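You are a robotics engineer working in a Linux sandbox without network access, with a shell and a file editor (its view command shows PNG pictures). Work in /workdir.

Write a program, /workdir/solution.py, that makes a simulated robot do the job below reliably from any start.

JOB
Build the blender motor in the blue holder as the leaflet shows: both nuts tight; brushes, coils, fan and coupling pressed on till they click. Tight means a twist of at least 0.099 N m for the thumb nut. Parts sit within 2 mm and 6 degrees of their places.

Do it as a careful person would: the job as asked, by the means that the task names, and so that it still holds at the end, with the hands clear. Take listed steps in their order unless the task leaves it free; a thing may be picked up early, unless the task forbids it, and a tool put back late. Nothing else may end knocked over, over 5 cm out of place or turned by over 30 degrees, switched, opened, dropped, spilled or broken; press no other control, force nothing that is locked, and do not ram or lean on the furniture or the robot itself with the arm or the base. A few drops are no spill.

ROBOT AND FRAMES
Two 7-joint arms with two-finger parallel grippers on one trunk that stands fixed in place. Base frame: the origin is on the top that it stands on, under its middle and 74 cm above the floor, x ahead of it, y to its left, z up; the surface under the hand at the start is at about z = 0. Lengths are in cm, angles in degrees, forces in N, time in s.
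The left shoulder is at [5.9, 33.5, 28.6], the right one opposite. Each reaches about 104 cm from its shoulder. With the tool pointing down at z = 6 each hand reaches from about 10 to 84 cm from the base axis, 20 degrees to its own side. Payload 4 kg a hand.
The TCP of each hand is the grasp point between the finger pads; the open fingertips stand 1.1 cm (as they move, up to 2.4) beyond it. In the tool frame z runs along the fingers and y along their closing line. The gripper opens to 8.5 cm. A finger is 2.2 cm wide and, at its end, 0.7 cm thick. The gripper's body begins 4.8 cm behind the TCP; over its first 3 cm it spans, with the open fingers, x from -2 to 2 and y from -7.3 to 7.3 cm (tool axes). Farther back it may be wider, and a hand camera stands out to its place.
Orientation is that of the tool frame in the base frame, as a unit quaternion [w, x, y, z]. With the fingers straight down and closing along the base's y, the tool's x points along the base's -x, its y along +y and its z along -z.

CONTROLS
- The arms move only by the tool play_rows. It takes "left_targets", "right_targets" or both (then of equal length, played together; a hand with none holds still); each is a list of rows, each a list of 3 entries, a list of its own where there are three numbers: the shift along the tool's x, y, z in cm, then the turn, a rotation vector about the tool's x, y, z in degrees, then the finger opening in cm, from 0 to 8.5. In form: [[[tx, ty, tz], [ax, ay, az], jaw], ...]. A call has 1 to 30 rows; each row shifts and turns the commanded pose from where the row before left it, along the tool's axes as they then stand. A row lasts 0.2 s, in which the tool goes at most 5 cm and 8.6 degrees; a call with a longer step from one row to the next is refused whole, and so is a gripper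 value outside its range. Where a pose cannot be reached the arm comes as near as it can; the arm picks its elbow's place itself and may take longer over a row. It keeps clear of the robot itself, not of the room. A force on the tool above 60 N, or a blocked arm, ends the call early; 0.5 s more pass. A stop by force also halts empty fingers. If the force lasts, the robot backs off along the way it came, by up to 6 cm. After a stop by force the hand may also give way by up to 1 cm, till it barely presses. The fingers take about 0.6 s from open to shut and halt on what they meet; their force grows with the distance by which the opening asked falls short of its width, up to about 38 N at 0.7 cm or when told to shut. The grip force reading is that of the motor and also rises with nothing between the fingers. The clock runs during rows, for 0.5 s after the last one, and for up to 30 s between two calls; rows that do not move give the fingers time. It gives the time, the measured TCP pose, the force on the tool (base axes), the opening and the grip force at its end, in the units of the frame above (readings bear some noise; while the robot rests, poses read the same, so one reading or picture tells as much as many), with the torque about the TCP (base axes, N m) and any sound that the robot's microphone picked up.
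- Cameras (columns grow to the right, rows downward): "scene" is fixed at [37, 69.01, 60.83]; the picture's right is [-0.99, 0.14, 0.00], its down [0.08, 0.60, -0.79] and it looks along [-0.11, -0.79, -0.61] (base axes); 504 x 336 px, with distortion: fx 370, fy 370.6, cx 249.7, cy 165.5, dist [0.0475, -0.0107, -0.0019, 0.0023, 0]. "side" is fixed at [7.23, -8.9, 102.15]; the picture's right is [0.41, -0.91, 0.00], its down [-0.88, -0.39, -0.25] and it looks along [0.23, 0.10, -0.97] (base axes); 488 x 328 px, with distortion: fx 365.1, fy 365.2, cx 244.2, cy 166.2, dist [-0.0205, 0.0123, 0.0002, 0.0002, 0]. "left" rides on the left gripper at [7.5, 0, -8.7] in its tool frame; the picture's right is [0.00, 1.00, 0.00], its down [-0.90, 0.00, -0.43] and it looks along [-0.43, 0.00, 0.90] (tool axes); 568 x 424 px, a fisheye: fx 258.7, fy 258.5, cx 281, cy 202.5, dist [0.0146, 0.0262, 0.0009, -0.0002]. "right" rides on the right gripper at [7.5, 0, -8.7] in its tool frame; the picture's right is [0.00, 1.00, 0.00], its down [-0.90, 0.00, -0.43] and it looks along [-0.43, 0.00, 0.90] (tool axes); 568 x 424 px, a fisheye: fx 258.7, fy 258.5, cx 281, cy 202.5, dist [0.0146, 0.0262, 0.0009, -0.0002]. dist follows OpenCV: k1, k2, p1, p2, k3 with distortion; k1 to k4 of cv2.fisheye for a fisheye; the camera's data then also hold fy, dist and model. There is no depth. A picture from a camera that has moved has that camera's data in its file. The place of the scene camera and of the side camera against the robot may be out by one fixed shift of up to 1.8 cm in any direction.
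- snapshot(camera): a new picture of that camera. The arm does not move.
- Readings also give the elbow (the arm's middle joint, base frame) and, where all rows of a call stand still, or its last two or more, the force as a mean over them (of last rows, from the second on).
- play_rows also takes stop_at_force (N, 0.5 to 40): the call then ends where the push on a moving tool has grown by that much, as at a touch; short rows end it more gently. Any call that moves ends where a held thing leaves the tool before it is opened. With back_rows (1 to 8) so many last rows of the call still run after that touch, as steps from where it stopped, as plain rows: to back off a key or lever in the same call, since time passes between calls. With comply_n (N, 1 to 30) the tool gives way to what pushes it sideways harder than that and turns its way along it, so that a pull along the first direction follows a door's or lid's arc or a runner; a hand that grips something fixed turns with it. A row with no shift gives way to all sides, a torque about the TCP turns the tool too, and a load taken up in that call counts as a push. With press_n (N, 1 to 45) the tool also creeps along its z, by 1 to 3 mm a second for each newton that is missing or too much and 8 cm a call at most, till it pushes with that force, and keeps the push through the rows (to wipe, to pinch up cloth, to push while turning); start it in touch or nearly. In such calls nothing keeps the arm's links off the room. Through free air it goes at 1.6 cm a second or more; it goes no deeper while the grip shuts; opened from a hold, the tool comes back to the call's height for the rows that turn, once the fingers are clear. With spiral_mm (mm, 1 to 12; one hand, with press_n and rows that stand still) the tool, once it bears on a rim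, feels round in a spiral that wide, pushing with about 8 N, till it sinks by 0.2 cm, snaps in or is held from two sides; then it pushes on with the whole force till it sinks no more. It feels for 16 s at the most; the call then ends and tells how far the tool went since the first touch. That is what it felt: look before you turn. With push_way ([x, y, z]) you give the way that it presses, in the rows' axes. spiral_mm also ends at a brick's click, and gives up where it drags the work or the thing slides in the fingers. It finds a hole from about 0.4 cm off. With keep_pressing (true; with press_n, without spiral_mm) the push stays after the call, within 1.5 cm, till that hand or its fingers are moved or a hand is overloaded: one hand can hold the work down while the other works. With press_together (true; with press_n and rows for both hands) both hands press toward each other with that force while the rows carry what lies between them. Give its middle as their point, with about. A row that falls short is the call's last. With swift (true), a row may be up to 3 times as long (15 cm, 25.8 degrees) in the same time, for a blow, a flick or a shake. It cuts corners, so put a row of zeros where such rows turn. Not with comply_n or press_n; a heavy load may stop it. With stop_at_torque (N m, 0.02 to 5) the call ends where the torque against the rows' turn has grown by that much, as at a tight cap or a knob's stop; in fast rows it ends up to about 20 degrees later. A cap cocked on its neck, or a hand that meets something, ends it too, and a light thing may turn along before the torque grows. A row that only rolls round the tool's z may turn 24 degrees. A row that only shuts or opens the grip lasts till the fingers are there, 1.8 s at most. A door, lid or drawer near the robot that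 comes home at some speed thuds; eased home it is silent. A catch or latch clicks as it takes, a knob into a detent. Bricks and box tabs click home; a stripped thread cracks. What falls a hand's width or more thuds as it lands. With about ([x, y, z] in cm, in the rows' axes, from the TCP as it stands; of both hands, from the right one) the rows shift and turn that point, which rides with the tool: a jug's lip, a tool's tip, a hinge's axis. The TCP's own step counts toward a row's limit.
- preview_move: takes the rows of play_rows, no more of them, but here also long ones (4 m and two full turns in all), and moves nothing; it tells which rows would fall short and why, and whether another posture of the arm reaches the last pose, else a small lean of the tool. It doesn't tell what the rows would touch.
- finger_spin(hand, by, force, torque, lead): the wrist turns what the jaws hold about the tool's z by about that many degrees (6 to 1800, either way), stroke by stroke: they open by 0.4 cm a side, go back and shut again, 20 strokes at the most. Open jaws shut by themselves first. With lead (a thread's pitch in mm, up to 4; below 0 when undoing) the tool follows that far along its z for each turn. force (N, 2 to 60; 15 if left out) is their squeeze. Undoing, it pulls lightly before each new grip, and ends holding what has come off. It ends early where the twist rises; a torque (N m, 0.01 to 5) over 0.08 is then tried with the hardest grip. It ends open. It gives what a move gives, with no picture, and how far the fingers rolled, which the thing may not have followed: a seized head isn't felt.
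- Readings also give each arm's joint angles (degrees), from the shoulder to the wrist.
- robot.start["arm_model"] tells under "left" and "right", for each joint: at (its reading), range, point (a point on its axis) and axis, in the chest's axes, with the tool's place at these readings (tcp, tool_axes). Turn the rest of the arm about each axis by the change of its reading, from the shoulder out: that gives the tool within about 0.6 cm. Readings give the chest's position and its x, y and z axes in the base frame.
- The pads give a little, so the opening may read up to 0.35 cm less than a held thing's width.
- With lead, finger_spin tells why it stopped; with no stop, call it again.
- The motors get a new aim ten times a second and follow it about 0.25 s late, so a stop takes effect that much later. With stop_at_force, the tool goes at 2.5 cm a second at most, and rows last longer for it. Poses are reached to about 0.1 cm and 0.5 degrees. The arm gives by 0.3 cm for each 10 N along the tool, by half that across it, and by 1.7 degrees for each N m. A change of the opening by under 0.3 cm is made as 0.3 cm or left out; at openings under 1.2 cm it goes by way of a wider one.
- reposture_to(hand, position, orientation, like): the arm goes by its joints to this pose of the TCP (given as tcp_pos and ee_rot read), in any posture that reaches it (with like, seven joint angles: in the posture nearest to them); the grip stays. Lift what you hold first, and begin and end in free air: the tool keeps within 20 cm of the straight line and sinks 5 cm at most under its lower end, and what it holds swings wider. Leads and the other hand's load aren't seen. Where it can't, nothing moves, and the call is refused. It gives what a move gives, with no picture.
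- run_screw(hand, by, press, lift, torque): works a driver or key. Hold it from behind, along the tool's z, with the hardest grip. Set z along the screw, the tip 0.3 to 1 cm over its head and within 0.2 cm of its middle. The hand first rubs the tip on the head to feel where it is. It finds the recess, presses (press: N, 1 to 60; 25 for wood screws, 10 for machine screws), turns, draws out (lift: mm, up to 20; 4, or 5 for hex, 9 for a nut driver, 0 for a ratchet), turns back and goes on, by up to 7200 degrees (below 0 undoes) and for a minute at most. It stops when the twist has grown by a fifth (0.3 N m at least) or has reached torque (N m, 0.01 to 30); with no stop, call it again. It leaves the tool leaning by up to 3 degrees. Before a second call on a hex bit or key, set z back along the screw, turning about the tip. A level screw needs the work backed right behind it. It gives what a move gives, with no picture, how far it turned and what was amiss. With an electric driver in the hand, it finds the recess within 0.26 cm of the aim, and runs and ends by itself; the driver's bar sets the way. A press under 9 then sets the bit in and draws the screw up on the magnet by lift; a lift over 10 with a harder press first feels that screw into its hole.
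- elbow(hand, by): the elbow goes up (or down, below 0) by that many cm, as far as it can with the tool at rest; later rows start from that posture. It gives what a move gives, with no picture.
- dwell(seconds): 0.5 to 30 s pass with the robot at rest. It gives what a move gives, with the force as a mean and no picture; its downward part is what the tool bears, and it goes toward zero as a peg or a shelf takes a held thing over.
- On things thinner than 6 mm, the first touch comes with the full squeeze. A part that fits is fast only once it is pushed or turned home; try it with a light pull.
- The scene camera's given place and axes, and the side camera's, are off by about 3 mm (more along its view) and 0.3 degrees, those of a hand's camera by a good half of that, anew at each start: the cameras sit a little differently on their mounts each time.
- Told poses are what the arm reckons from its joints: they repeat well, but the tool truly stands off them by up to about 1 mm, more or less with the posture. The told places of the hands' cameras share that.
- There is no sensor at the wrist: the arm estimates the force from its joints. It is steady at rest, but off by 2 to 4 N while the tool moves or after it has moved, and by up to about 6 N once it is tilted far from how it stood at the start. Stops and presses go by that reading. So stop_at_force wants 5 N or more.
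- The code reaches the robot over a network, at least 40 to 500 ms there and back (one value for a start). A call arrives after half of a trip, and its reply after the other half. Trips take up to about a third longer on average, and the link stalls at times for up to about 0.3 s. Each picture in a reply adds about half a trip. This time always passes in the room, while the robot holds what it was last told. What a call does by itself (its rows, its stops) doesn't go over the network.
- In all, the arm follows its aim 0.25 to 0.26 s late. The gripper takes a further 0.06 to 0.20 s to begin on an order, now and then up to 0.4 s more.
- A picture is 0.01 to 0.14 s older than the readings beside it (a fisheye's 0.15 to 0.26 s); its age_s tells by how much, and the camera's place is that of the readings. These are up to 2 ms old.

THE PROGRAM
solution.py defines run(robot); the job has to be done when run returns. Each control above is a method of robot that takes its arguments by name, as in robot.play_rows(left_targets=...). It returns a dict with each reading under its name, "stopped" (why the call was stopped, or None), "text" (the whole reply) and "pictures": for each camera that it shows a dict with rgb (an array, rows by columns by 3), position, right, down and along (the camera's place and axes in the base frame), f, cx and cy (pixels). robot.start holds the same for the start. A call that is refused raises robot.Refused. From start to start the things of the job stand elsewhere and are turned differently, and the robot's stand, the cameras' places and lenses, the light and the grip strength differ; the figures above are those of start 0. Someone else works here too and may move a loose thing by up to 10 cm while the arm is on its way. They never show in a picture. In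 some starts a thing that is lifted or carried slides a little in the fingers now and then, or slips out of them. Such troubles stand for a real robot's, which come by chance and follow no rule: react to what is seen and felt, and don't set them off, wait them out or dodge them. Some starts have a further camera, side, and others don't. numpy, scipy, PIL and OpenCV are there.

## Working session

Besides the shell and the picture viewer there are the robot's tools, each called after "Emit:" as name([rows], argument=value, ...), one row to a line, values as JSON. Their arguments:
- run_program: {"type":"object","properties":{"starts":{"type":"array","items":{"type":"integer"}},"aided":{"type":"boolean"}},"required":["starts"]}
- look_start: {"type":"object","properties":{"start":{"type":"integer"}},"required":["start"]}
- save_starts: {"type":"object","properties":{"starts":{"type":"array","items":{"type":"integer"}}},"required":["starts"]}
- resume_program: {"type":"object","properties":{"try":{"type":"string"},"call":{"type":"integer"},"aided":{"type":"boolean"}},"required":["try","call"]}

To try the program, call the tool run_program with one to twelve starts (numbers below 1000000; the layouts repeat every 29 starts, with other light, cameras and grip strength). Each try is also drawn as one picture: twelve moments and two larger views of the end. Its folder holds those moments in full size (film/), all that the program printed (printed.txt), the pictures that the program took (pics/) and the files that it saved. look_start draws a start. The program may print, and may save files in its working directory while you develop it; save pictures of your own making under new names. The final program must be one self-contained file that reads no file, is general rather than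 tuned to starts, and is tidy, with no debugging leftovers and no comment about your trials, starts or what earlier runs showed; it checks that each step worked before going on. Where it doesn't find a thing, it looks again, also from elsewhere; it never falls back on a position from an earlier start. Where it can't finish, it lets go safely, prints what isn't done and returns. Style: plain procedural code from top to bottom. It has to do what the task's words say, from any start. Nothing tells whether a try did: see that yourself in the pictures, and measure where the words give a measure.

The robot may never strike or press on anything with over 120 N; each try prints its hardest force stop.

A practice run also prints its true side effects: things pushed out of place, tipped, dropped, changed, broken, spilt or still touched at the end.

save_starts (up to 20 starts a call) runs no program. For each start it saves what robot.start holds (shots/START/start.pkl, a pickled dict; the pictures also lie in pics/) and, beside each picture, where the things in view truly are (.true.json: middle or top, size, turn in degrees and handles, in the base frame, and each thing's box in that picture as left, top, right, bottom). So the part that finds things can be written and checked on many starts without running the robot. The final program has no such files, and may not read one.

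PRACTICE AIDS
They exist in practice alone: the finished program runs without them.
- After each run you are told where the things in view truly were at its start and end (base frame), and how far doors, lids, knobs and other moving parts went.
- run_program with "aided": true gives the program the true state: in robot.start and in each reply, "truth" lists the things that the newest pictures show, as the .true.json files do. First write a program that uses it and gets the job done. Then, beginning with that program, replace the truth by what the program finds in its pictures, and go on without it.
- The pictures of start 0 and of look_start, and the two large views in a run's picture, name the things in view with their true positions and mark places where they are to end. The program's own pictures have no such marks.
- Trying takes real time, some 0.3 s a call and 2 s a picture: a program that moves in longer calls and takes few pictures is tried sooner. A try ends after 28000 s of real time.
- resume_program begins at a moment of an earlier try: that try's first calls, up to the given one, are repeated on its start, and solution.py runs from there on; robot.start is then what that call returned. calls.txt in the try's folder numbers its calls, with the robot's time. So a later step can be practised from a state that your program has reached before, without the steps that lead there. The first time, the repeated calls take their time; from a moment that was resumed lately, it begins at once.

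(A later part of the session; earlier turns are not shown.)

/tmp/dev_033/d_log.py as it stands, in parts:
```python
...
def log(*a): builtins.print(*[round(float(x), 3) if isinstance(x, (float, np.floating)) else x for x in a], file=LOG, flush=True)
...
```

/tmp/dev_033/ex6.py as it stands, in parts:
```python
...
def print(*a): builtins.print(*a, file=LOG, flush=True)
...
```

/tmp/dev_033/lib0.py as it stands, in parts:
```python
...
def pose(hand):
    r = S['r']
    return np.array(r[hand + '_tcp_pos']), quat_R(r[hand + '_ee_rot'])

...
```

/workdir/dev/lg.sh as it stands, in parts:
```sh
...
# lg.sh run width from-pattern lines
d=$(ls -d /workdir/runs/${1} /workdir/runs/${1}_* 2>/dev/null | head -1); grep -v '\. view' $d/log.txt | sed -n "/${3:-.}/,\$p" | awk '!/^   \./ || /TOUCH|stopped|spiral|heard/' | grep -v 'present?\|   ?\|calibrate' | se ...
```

View /tmp/v.png

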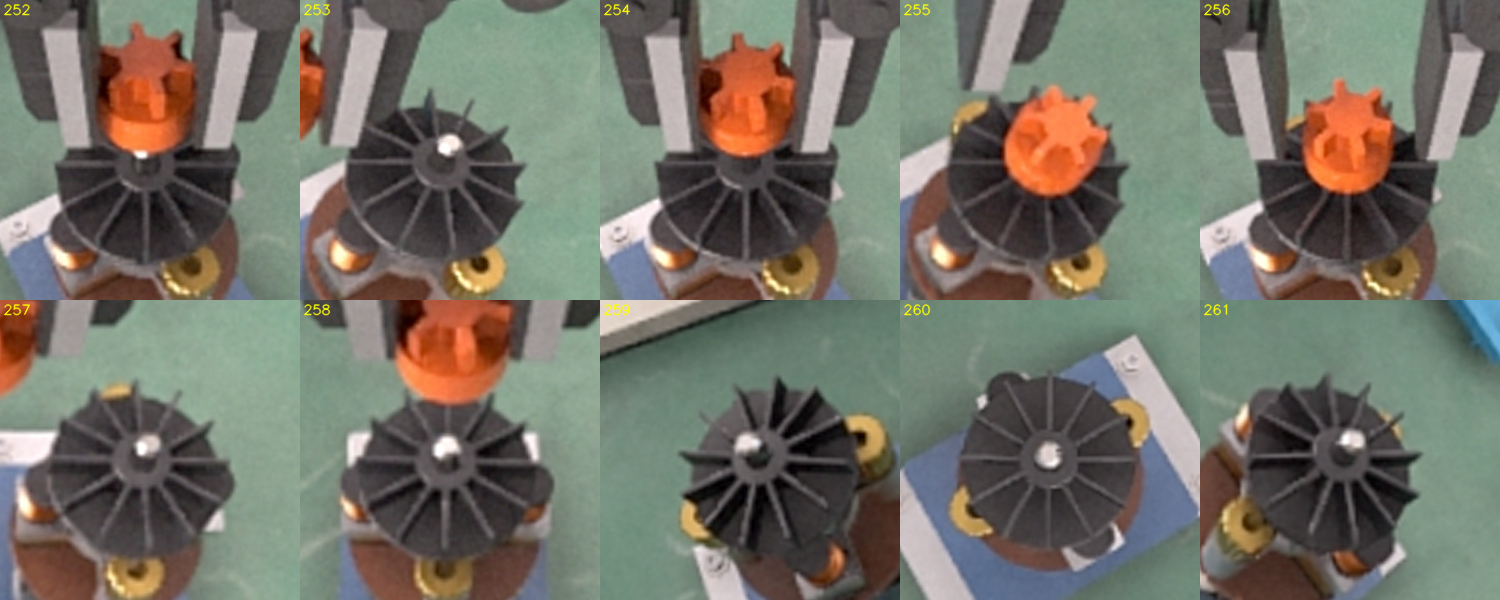

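```bash
cd /workdir/dev; f() { grep -v "\. view" ../runs/$1/log.txt | sed -n "$2" | grep -v "^   ?\|^vantage\|^outline" | sed 's/stopped in row/STOP/; s/the commanded pose.*//; s/.push_way.: \[[^]]*\]//; s/array(//g; s/  */ /g' | cut -c1-${3:-130}; }; f 034_start199 '/ 1485 t/,/ 1486 t/p'; echo 195; f 034_start195 '/^DROP plate/,$p' | grep -v "^ \. \|^fit \(holder\|brush\|coil\|stator\|rotor\|fan\|bridge\|white\|stand\)\|wider\|^slid\|^grip" | uniq | awk '/^left/{n++; if(n%9!=1) next} /^truth/{m++; if(m%9!=1) next} 1' | head -44
```

```text
 . 1485 t3156 play l 6 {'press_n': 40, } [50.26 4.74 14.39] F [-7. 3. 40.] w 1.99 36.2 
 . 1486 t3158 play l 6 {'press_n': 45, } [50.25 4.74 14.39] F [-7. 3. 45.] w 1.99 36.1 
195
DROP plate [66.4 3.5 18.62]
forget plate [66.41 3.5 18.58]
TROUBLE the plate slipped out
=== step plate 1 call 408
inspect [66.41 3.5 1. ] ('plate', [60.88, 3.46, 1.04]), [-0.06, -0.26, 0.96]), [0.87, 0.48, 0.71]))
plan plate ('left', [8.48, 0. , 0. , 0.75, 0.32, 0.9 ]), 'to', [50., 5., 7.]), [-0., -0., 1.]))
fit plate [82, 83] [60.84 3.4 0.83] moved [-0.02 -0.01 -0.02] [ 0.04 0.91 -1.68] q 0.525
fit plate [82, 83, 84] [60.85 3.4 0.84] moved [0.01 0. 0.01] [-0.12 0.07 -0.14] q 0.481
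forget plate [60.87 3.45 1.04]
TROUBLE the fingers did not get hold of the plate
=== step plate 2 call 433
inspect [60.87 3.45 1.04] ('plate', [60.97, 3.51, 0.86]), [-0.15, 0.18, 0.97]), [1.06, 0.53, 0.71]))
plan plate None
plan plate ('left', [ 4.15, 1. , 0. , -0.75, 0.85, 0.4 ]), 'to', [54., 25., 0.]), [0., 0., 1.]))
fit plate [88, 89] [60.95 3.4 0.69] moved [-0. -0.07 0.02] [-0.01 -0.33 1.07] q 0.502
fit plate [88, 89, 90] [60.95 3.41 0.7 ] moved [0. 0.01 0.01] [ 0.38 0.08 -0.05] q 0.468
truth brush plate off [-0. -0.02 0. ] tilt 4 yaw -90.0 z [0.2, 1.0]
left [0. 0.02 0.01] mouth 0.4 0 0
fit plate [93, 94] [53.97 24.93 -0. ] moved [-0.03 -0.07 -0. ] [-0. -0. 0.44] q 0.556
=== step plate 3 call 479
plan plate ('left', [5.16, 0. , 0. , 0. , 0.4 , 0.9 ]), 'to', [50., 5., 7.]), [-0., -0., 1.]))
fit plate [95, 96] [53.99 24.87 0. ] moved [ 0.02 -0.06 0. ] [ 0. 0. -1.56] q 0.413
fit plate [95, 96, 97] [54. 24.88 0. ] moved [0.01 0.01 0. ] [-0. 0. -0.26] q 0.466
truth brush plate off [-0.04 -0.01 0.05] tilt 0 yaw 31.0 z [9.7, 10.1] | host [ 0. -0.1 5.5] tilt 0 [2.3, 6.5]
left [-0.05 -0.1 2.95] mouth 3.4 -0.05 -0.1
truth brush plate off [-0.08 0.01 0.08] tilt 0 yaw 31.0 z [9.7, 10.1] | host [-0. 0.2 5.5] tilt 0 [2.3, 6.5]
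TROUBLE the plate did not go in
=== step plate 4 call 571
left [-0.01 0.03 -0.02] mouth 0.4 0 0
fit plate [106, 107] [63.02 16.02 0. ] moved [0.02 0.02 0. ] [-0. -0. 2.23] q 0.538
plan plate ('right', [ 8.76, 0. , 12. , 0.75, 0.32, 0.9 ]), 'to', [50., 5., 7.]), [0., 0., 1.]))
fit plate [108, 109] [63.11 16.03 0. ] moved [0.09 0. 0. ] [-0. -0. 2.19] q 0.519
fit plate [108, 109, 110] [63.09 16.02 0. ] moved [-0.02 -0. 0. ] [-0. -0. 1.79] q 0.478
truth brush plate off [ 0.04 0.05 -0. ] tilt 1 yaw -160.0 z [9.7, 10.2] | host [0.1 0.1 5.5] tilt 0 [2.3, 6.5]
left [0.04 0.07 3. ] mouth 3.4 -0.05 -0.1
truth brush plate off [0.03 0.04 0.02] tilt 1 yaw -160.0 z [9.6, 10.2] | host [0.3 0. 5.5] tilt 0 [2.3, 6.5]
TROUBLE the plate did not go in
=== step plate 5 call 684
left [ 0.05 -0.01 0.07] mouth 0.4 0 0
fit plate [119, 120] [63.02 16. 0. ] moved [ 0.02 -0. 0. ] [0. 0. 5.21] q 0.549
plan plate ('right', [ 8.6 , 0. , 12. , 0.75, 0.32, 0.9 ]), 'to', [50., 5., 7.]), [-0., -0., 1.]))
fit plate [121, 122] [63.04 15.99 0. ] moved [ 0.02 -0.01 0. ] [-0. 0. 0.76] q 0.575
fit plate [121, 122, 123] [63.03 15.98 0. ] moved [-0.01 -0.01 0. ] [-0. -0. 0.3] q 0.551
truth brush plate off [-0.13 0.05 0.01] tilt 1 yaw 15.0 z [9.7, 10.2] | host [-0. -0. 5.5] tilt 0 [2.3, 6.5]
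```

```bash
cd /workdir/dev; cat > /tmp/b.py <<'E'
import re,glob,numpy as np,collections
out=collections.defaultdict(list)
for fn in sorted(glob.glob('/workdir/runs/03[34]_*/log.txt')):
    L=[]; kind=None
    for l in open(fn):
        if l.startswith('=== step'): kind=l[9:].rsplit(' ',3)[0]
        m=re.match(r'   \. (\d+) t\d+ (\w+) (\w) (\d+) (\{.*?\})? ?\[([^]]*)\] F \[([^]]*)\] w ([-\d.]+)',l)
        if m: L.append((kind,m[2],int(m[4]),m[5] or '',np.array(m[6].split(),float),np.array(m[7].split(),float),float(m[8]),'snap' in l))
    for i in range(len(L)-3):
        if 'press_n' in L[i][3] and 'press_n' not in L[i+1][3]:
            f=int(re.search(r"press_n': (\d+)",L[i][3])[1]); j=i+1 if L[i+1][2]>2 else i+2
            out[L[i][0],f,'held' if j==i+2 else 'tips',L[j][2]].append(round(np.linalg.norm(L[j][4]-L[i][4]),1))
for k in sorted(out): print(k,len(out[k]),np.percentile(out[k],[0,50,100]).round(1))
E
python3 /tmp/b.py; grep -v "\. view" ../runs/034_start195/log.txt | sed -n '/=== step plate 6/,$p' | grep -v "^   ?\|^vantage\|^outline\|^fit \|wider\|^slid\|^grip" | sed 's/stopped in row.*/STOP/; s/array(//g; s/  */ /g' | cut -c1-110 | awk '/^left/{n++} n>=0' | tail -n +1 | grep -n "" | grep -m3 "plan\|TROUBLE"
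```

```text
('bearing', 8, 'tips', 4) 40 [2.5 3.6 3.8]
('brush', 24, 'tips', 4) 4 [1.5 1.7 2. ]
('brush', 30, 'tips', 4) 23 [1.1 1.3 1.8]
('brush', 35, 'tips', 4) 1 [0.9 0.9 0.9]
('coil', 12, 'held', 4) 2 [3.1 3.2 3.4]
('coil', 18, 'held', 4) 26 [2.7 3.  3.3]
('coil', 24, 'held', 4) 2 [2.6 2.7 2.7]
('coupling', 18, 'held', 2) 2 [0.9 1.  1.1]
('coupling', 18, 'held', 4) 1 [3.2 3.2 3.2]
('coupling', 24, 'held', 4) 13 [2.2 2.6 3.2]
('coupling', 45, 'held', 4) 1 [1.3 1.3 1.3]
('fan', 18, 'held', 4) 8 [2.7 3.  3.4]
('fan', 24, 'held', 4) 7 [2.3 2.5 2.7]
21:plan plate ('left', [8.96, 0. , 0. , 0. , 0.4 , 0.9 ]), 'to', [50., 5., 7.]), [-0., 0., 1.]))
64:TROUBLE the plate slipped out
```

```bash
cd /workdir/dev; cat > f.sh <<'E'
#!/bin/bash
# f.sh run 'sed range' width
grep -v "\. view" ../runs/$1/log.txt | sed -n "$2" | grep -v "^   ?\|^vantage\|^outline\|wider\|^slid" | sed 's/stopped in row . (.* hand): the force on the tool changed.*/TOUCH/; s/stopped in row/STOP/; s/the commanded pose.*//; s/.push_way.: \[[^]]*\]//; s/array(//g; s/stop_at_force/saf/; s/  */ /g; s/\[ /[/g; s/ \]/]/g; s/ t[0-9]* / /; s/^ \. //' | cut -c1-${3:-120}
E
chmod +x f.sh; ./f.sh 034_start195 '/=== step plate 6/,/slipped out/p' | grep -v "^fit\|^grip" | tail -14; ./f.sh 034_start195 '/=== step plate 7/,$p' | head -8; echo; ./f.sh 034_start197 '/^DROP nut/,$p' | grep -v "^fit \(holder\|brush\|coil\|stator\|rotor\|fan\|bridge\|white\|stand\)\|^grip\| repo .* w [0-9.]* [0-9.]* \[[^]]*\] *$" | awk '!/^[0-9]/ || /STOP|stopped|TOUCH/' | head -24
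```

```text
843 play l 2 [49.89 5.03 13.11] F [0. 0. -2.] w 5.68 41.8 
844 play l 3 [49.91 5. 16.12] F [-1. -1. -1.] w 5.68 42.4 
845 play l 3 [50.52 1.06 16.17] F [-1. 2. -1.] w 5.68 42.1 
847 play l 3 [49.91 5.02 16.15] F [-0. 0. 0.] w 5.68 41.7 
848 play l 3 [49.93 5.06 13.17] F [-0. -0. -1.] w 5.68 42.3 
850 play l 2 {'saf': 6} [49.91 5.02 12.22] F [-0. 1. 0.] w 5.68 41.9 
851 play l 8 {'saf': 5} [49.98 4.96 11.82] F [-1. 0. 1.] w 5.68 41.7 TOUCH
truth brush plate off [0.01 0.04 0.01] tilt 1 yaw -166.0 z [9.7, 10.1] | host [-0. -0. 5.5] tilt 0 [2.3, 6.5]
left [0.04 -0.06 2.99] mouth 3.4 0 0
852 play l 2 [49.87 5.05 12.25] F [-0. 1. -2.] w 5.68 42.0 
853 play l 2 {'saf': 6} [49.81 4.97 12.24] F [-1. 1. -1.] w 5.68 41.7 
854 play l 8 {'saf': 5} [49.84 5.07 11.86] F [-0. 2. -0.] w 3.2 3.4 TOUCH
forget plate [49.85 5.07 9.93]
TROUBLE the plate slipped out
=== step plate 7 call 854
855 play r 2 [17.88 -77.2 49.46] F [2. 3. 1.] w 8.52 0.0 
856 play l 4 [49.75 4.99 19.9] F [-0. -1. -3.] w 2.12 43.0 
857 repo l 0 [51.75 33.08 49.48] F [-0. -0. -2.] w 2.12 43.0 [-7 16 -10 55 3 100 -2] 
858 repo l 0 [42.29 61.09 49.4] F [0. 0. -3.] w 2.07 43.0 [-42 16 -5 54 1 100 -1] 
859 repo l 0 [17.77 77.23 49.41] F [-2. 0. -2.] w 2.07 42.6 [-73 15 4 55 -1 100 1] 
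860 repo r 0 [42.24 -60.93 49.46] F [-2. -1. -0.] w 8.52 0.1 [-36 15 2 55 -1 100 1] 
861 repo r 0 [51.76 -32.98 49.55] F [-0. -0. -2.] w 8.52 0.1 [-1 15 -1 55 1 100 0] 

DROP nut [25. -2.29 18.16]
forget nut [25. -2.31 18.16]
TROUBLE the nut slipped out
=== step nut 1 call 1199
inspect [25. -2.31 1.] None
inspect [24.9 -2.3 9.48] ('nut', [24.88, -2.22, 9.99]), [-0., -0., -1.]), [0.61, 0.56, 0.74]))
plan nut None
plan nut ('left', [11.76, 0. , 150. , 0.45, 0.61, 0.9]), 'to', [48., 26., 1.]), [1., 0., 0.]))
plan nut ('left', [10.54, 0. , 142. , 0. , 0.7 , 0.9]), 'to', [48., 26., 1.]), [1., 0., 0.]))
plan nut ('right', [9.41, 0. , 120. , -0.45, 0.93, 0.9]), 'to', [45., 36., 1.]), [1., 0., 0.]))
fit nut [225, 226] [24.89 -2.2 10.69] moved [0.02 0.01 0.] [0. -0. 0.06] q 0.539
fit nut [225, 226, 227] [24.91 -2.2 10.69] moved [0.02 0.01 0.] [0. -0. -0.01] q 0.506
1258 play l 5 [49.14 26.35 11.17] F [5. 0. -1.] w 1.28 36.4 STOP 5 (left hand): the force on the tool passed its limit a
1261 play l 7 [48.96 26.33 11.14] F [4. 1. 2.] w 1.28 36.0 STOP 7 (left hand): the force on the tool passed its limit at
1264 play l 9 [48.87 25.96 11.09] F [4. 2. 1.] w 1.33 36.4 STOP 9 (left hand): the force on the tool passed its limit at
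1267 play l 11 [48.54 25.62 10.9] F [4. 1. 2.] w 1.33 36.7 STOP 11 (left hand): the force on the tool passed its limit a
1270 play l 13 [48.64 24.87 10.67] F [2. 3. 4.] w 1.33 37.1 STOP 13 (left hand): the arm was blocked (hand on something 
TROUBLE the left hand found no way
=== step nut 2 call 1270
1272 repo l 0 [42.94 16.82 10.34] F [4. -1. 2.] w 1.28 36.8 [-23 60 -25 91 -27 73 142] stopped (left hand): the force on
1276 play l 3 [43.31 17.76 9.8] F [5. -1. -4.] w 1.28 36.8 STOP 3 (left hand): the force on the tool passed its limit at
1279 play l 5 [43.34 17.78 9.45] F [5. -0. -4.] w 1.28 36.9 STOP 5 (left hand): the force on the tool passed its limit a
1282 play l 7 [43.74 18.63 8.65] F [5. 1. 0.] w 1.28 36.5 STOP 7 (left hand): the force on the tool passed its limit at 
TROUBLE the left hand found no way
```

```bash
cd /workdir/dev; ./f.sh 034_start196 '/^DROP nut/,$p' | grep "^plan nut (\|^inspect.*nut\|TROUBLE\|^===\|^forget" | awk '/^plan/{p=$0; next} {if(p) print p; p=""; print}' | grep -v "^===" | sed 's/(.left., /l/; s/(.right., /r/; s/0\. /0/g' | cut -c1-100 | head -36; grep -m4 leant ../runs/034_start196/log.txt | sed 's/  */ /g' | cut -c1-150; grep "^fixture" ../runs/034_start196/log.txt | sed 's/.*fixture//; s/[0-9.]* \[.*->//' | cut -c1-70
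```

```text
forget nut [47.21 5.02 18.16]
TROUBLE the nut slipped out
inspect [47.1 4.9 10.08] ('nut', [47.24, 4.96, 10.44]), [0., 0., -1.]), [0.6 , 0.52, 0.81]))
plan nut l[7.93, 0, -135. , 0, 1. , 0.9]), 'to', [37., 25., 1.]), [-1., 0., 0.]))
plan nut l[0.68, 0, 0, 0, 0.95, 0.9]), 'to', [47., 5., 9.]), [0., -0., 1.]))
forget nut [47.24 5.13 10.48]
TROUBLE the nut is not where it was
inspect [54.3 11.5 0.6] ('nut', [54.23, 11.56, 0.66]), [1., 0., -0.]), [0.9 , 0.57, 0.87]))
plan nut l[13.48, 0, 60, 0.2 , 0.35, 0.9]), 'to', [42., 19., 0.]), [0., 0., 1.]))
plan nut r[0.57, 0, 0, 0, 0.95, 0.9]), 'to', [47., 5., 9.]), [0., -0., 1.]))
forget nut [47.23 5.07 10.25]
inspect [58.8 8.8 0.6] ('nut', [58.61, 8.78, 0.7]), [-0., -0., -1.]), [0.84, 0.57, 0.87]))
plan nut l[13.39, 0, 60, 0.2 , 0.35, 0.9]), 'to', [66., 25., 0.]), [0., 0., 1.]))
plan nut l[0.62, 0, 0, 0, 0.95, 0.9]), 'to', [47., 5., 9.]), [-0., 0., 1.]))
forget nut [47.25 4.98 10.25]
inspect [48. 2.5 1.9] ('nut', [47.74, 2.6 , 1.76]), [1., -0., 0.]), [0.84, 0.55, 0.85]))
plan nut r[6.36, 0, 102. , -0.75, 0.57, 0.9]), 'to', [54., 6., 1.]), [1., 0., 0.]))
plan nut l[13.2 , 0, -30, 0.45, 0.49, 0.9]), 'to', [45., 19., 0.]), [0., 0., 1.]))
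plan nut r[0.57, 0, 0, 0, 0.95, 0.9]), 'to', [47., 5., 9.]), [0., -0., 1.]))
forget nut [47.24 5.07 10.26]
inspect [49.5 10.6 1.2] ('nut', [49.43, 10.98, 0.66]), [1., -0., -0.]), [0.9 , 0.55, 0.85]))
plan nut r[3.64, 1. , 90, 0, 0.72, 0.9]), 'to', [47., 16., 1.]), [1., 0., 0.]))
plan nut l[13.35, 0, 60, 0.2 , 0.35, 0.9]), 'to', [48., 19., 0.]), [0., 0., 1.]))
plan nut r[0.56, 0, 0, 0, 0.95, 0.9]), 'to', [47., 5., 9.]), [0., -0., 1.]))
forget nut [47.13 5.08 10.49]
TROUBLE the nut is not where it was
inspect [49.5 4.3 1.9] ('nut', [49.43, 4.39, 1.76]), [1., -0., -0.]), [0.8 , 0.53, 0.83]))
plan nut l[3.31, 1. , 90, 0, 0.72, 0.9]), 'to', [60., 26., 1.]), [1., 0., 0.]))
plan nut l[12.68, 0, -30, 0.45, 0.49, 0.9]), 'to', [45., 19., 0.]), [0., 0., 1.]))
plan nut r[0.57, 0, 0, 0, 0.95, 0.9]), 'to', [47., 5., 9.]), [0., -0., 1.]))
forget nut [47.2 5.12 10.18]
TROUBLE the nut is not where it was
inspect [48.9 -2.3 0.6] ('nut', [48.85, -2.43, 0.66]), [1., -0., 0.]), [0.93, 0.54, 0.84]))
plan nut l[2.23, 1. , 90, -0.2 , 0.9 , 0.9]), 'to', [60., 26., 1.]), [1., 0., 0.]))
plan nut r[12.71, 0, -30, 0.45, 0.49, 0.9]), 'to', [45., 19., 0.]), [0., 0., 1.]))
TROUBLE the right arm touched something
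 . 1457 t2997 play r 3 {'stop_at_force': 7} [76.33 -2.98 3.38] F [-1. -0. 2.] w 6.48 0.0 the right upper arm leant on something, up to 22 N
 . 1458 t2998 play r 3 [75.7 -2.77 6.15] F [-0. -0. 2.] w 6.48 0.1 the right upper arm leant on something, up to 21 N
 . 1470 t3022 play r 3 {'stop_at_force': 7} [76.28 -3.09 3.23] F [-1. 0. 2.] w 6.48 0.0 the right upper arm leant on something, up to 14 N
 . 1471 t3024 play r 3 [75.64 -2.87 6.15] F [-1. 2. 0.] w 6.48 0.0 the right upper arm leant on something, up to 14 N
 leaflet  [ 35.14 -18.24  -0.  ] -179.129 q 0.651
 blue tray  [19.06  1.35 -0.  ] -179.084 q 0.786
 white tray  [73.15  3.2  -0.  ] 164.325 q 0.641
 stand  [ 45.97 -10.92  -0.  ] 169.96 q 0.723
 holder  [45.09  5.15 -0.  ] -0.336 q 0.706
```

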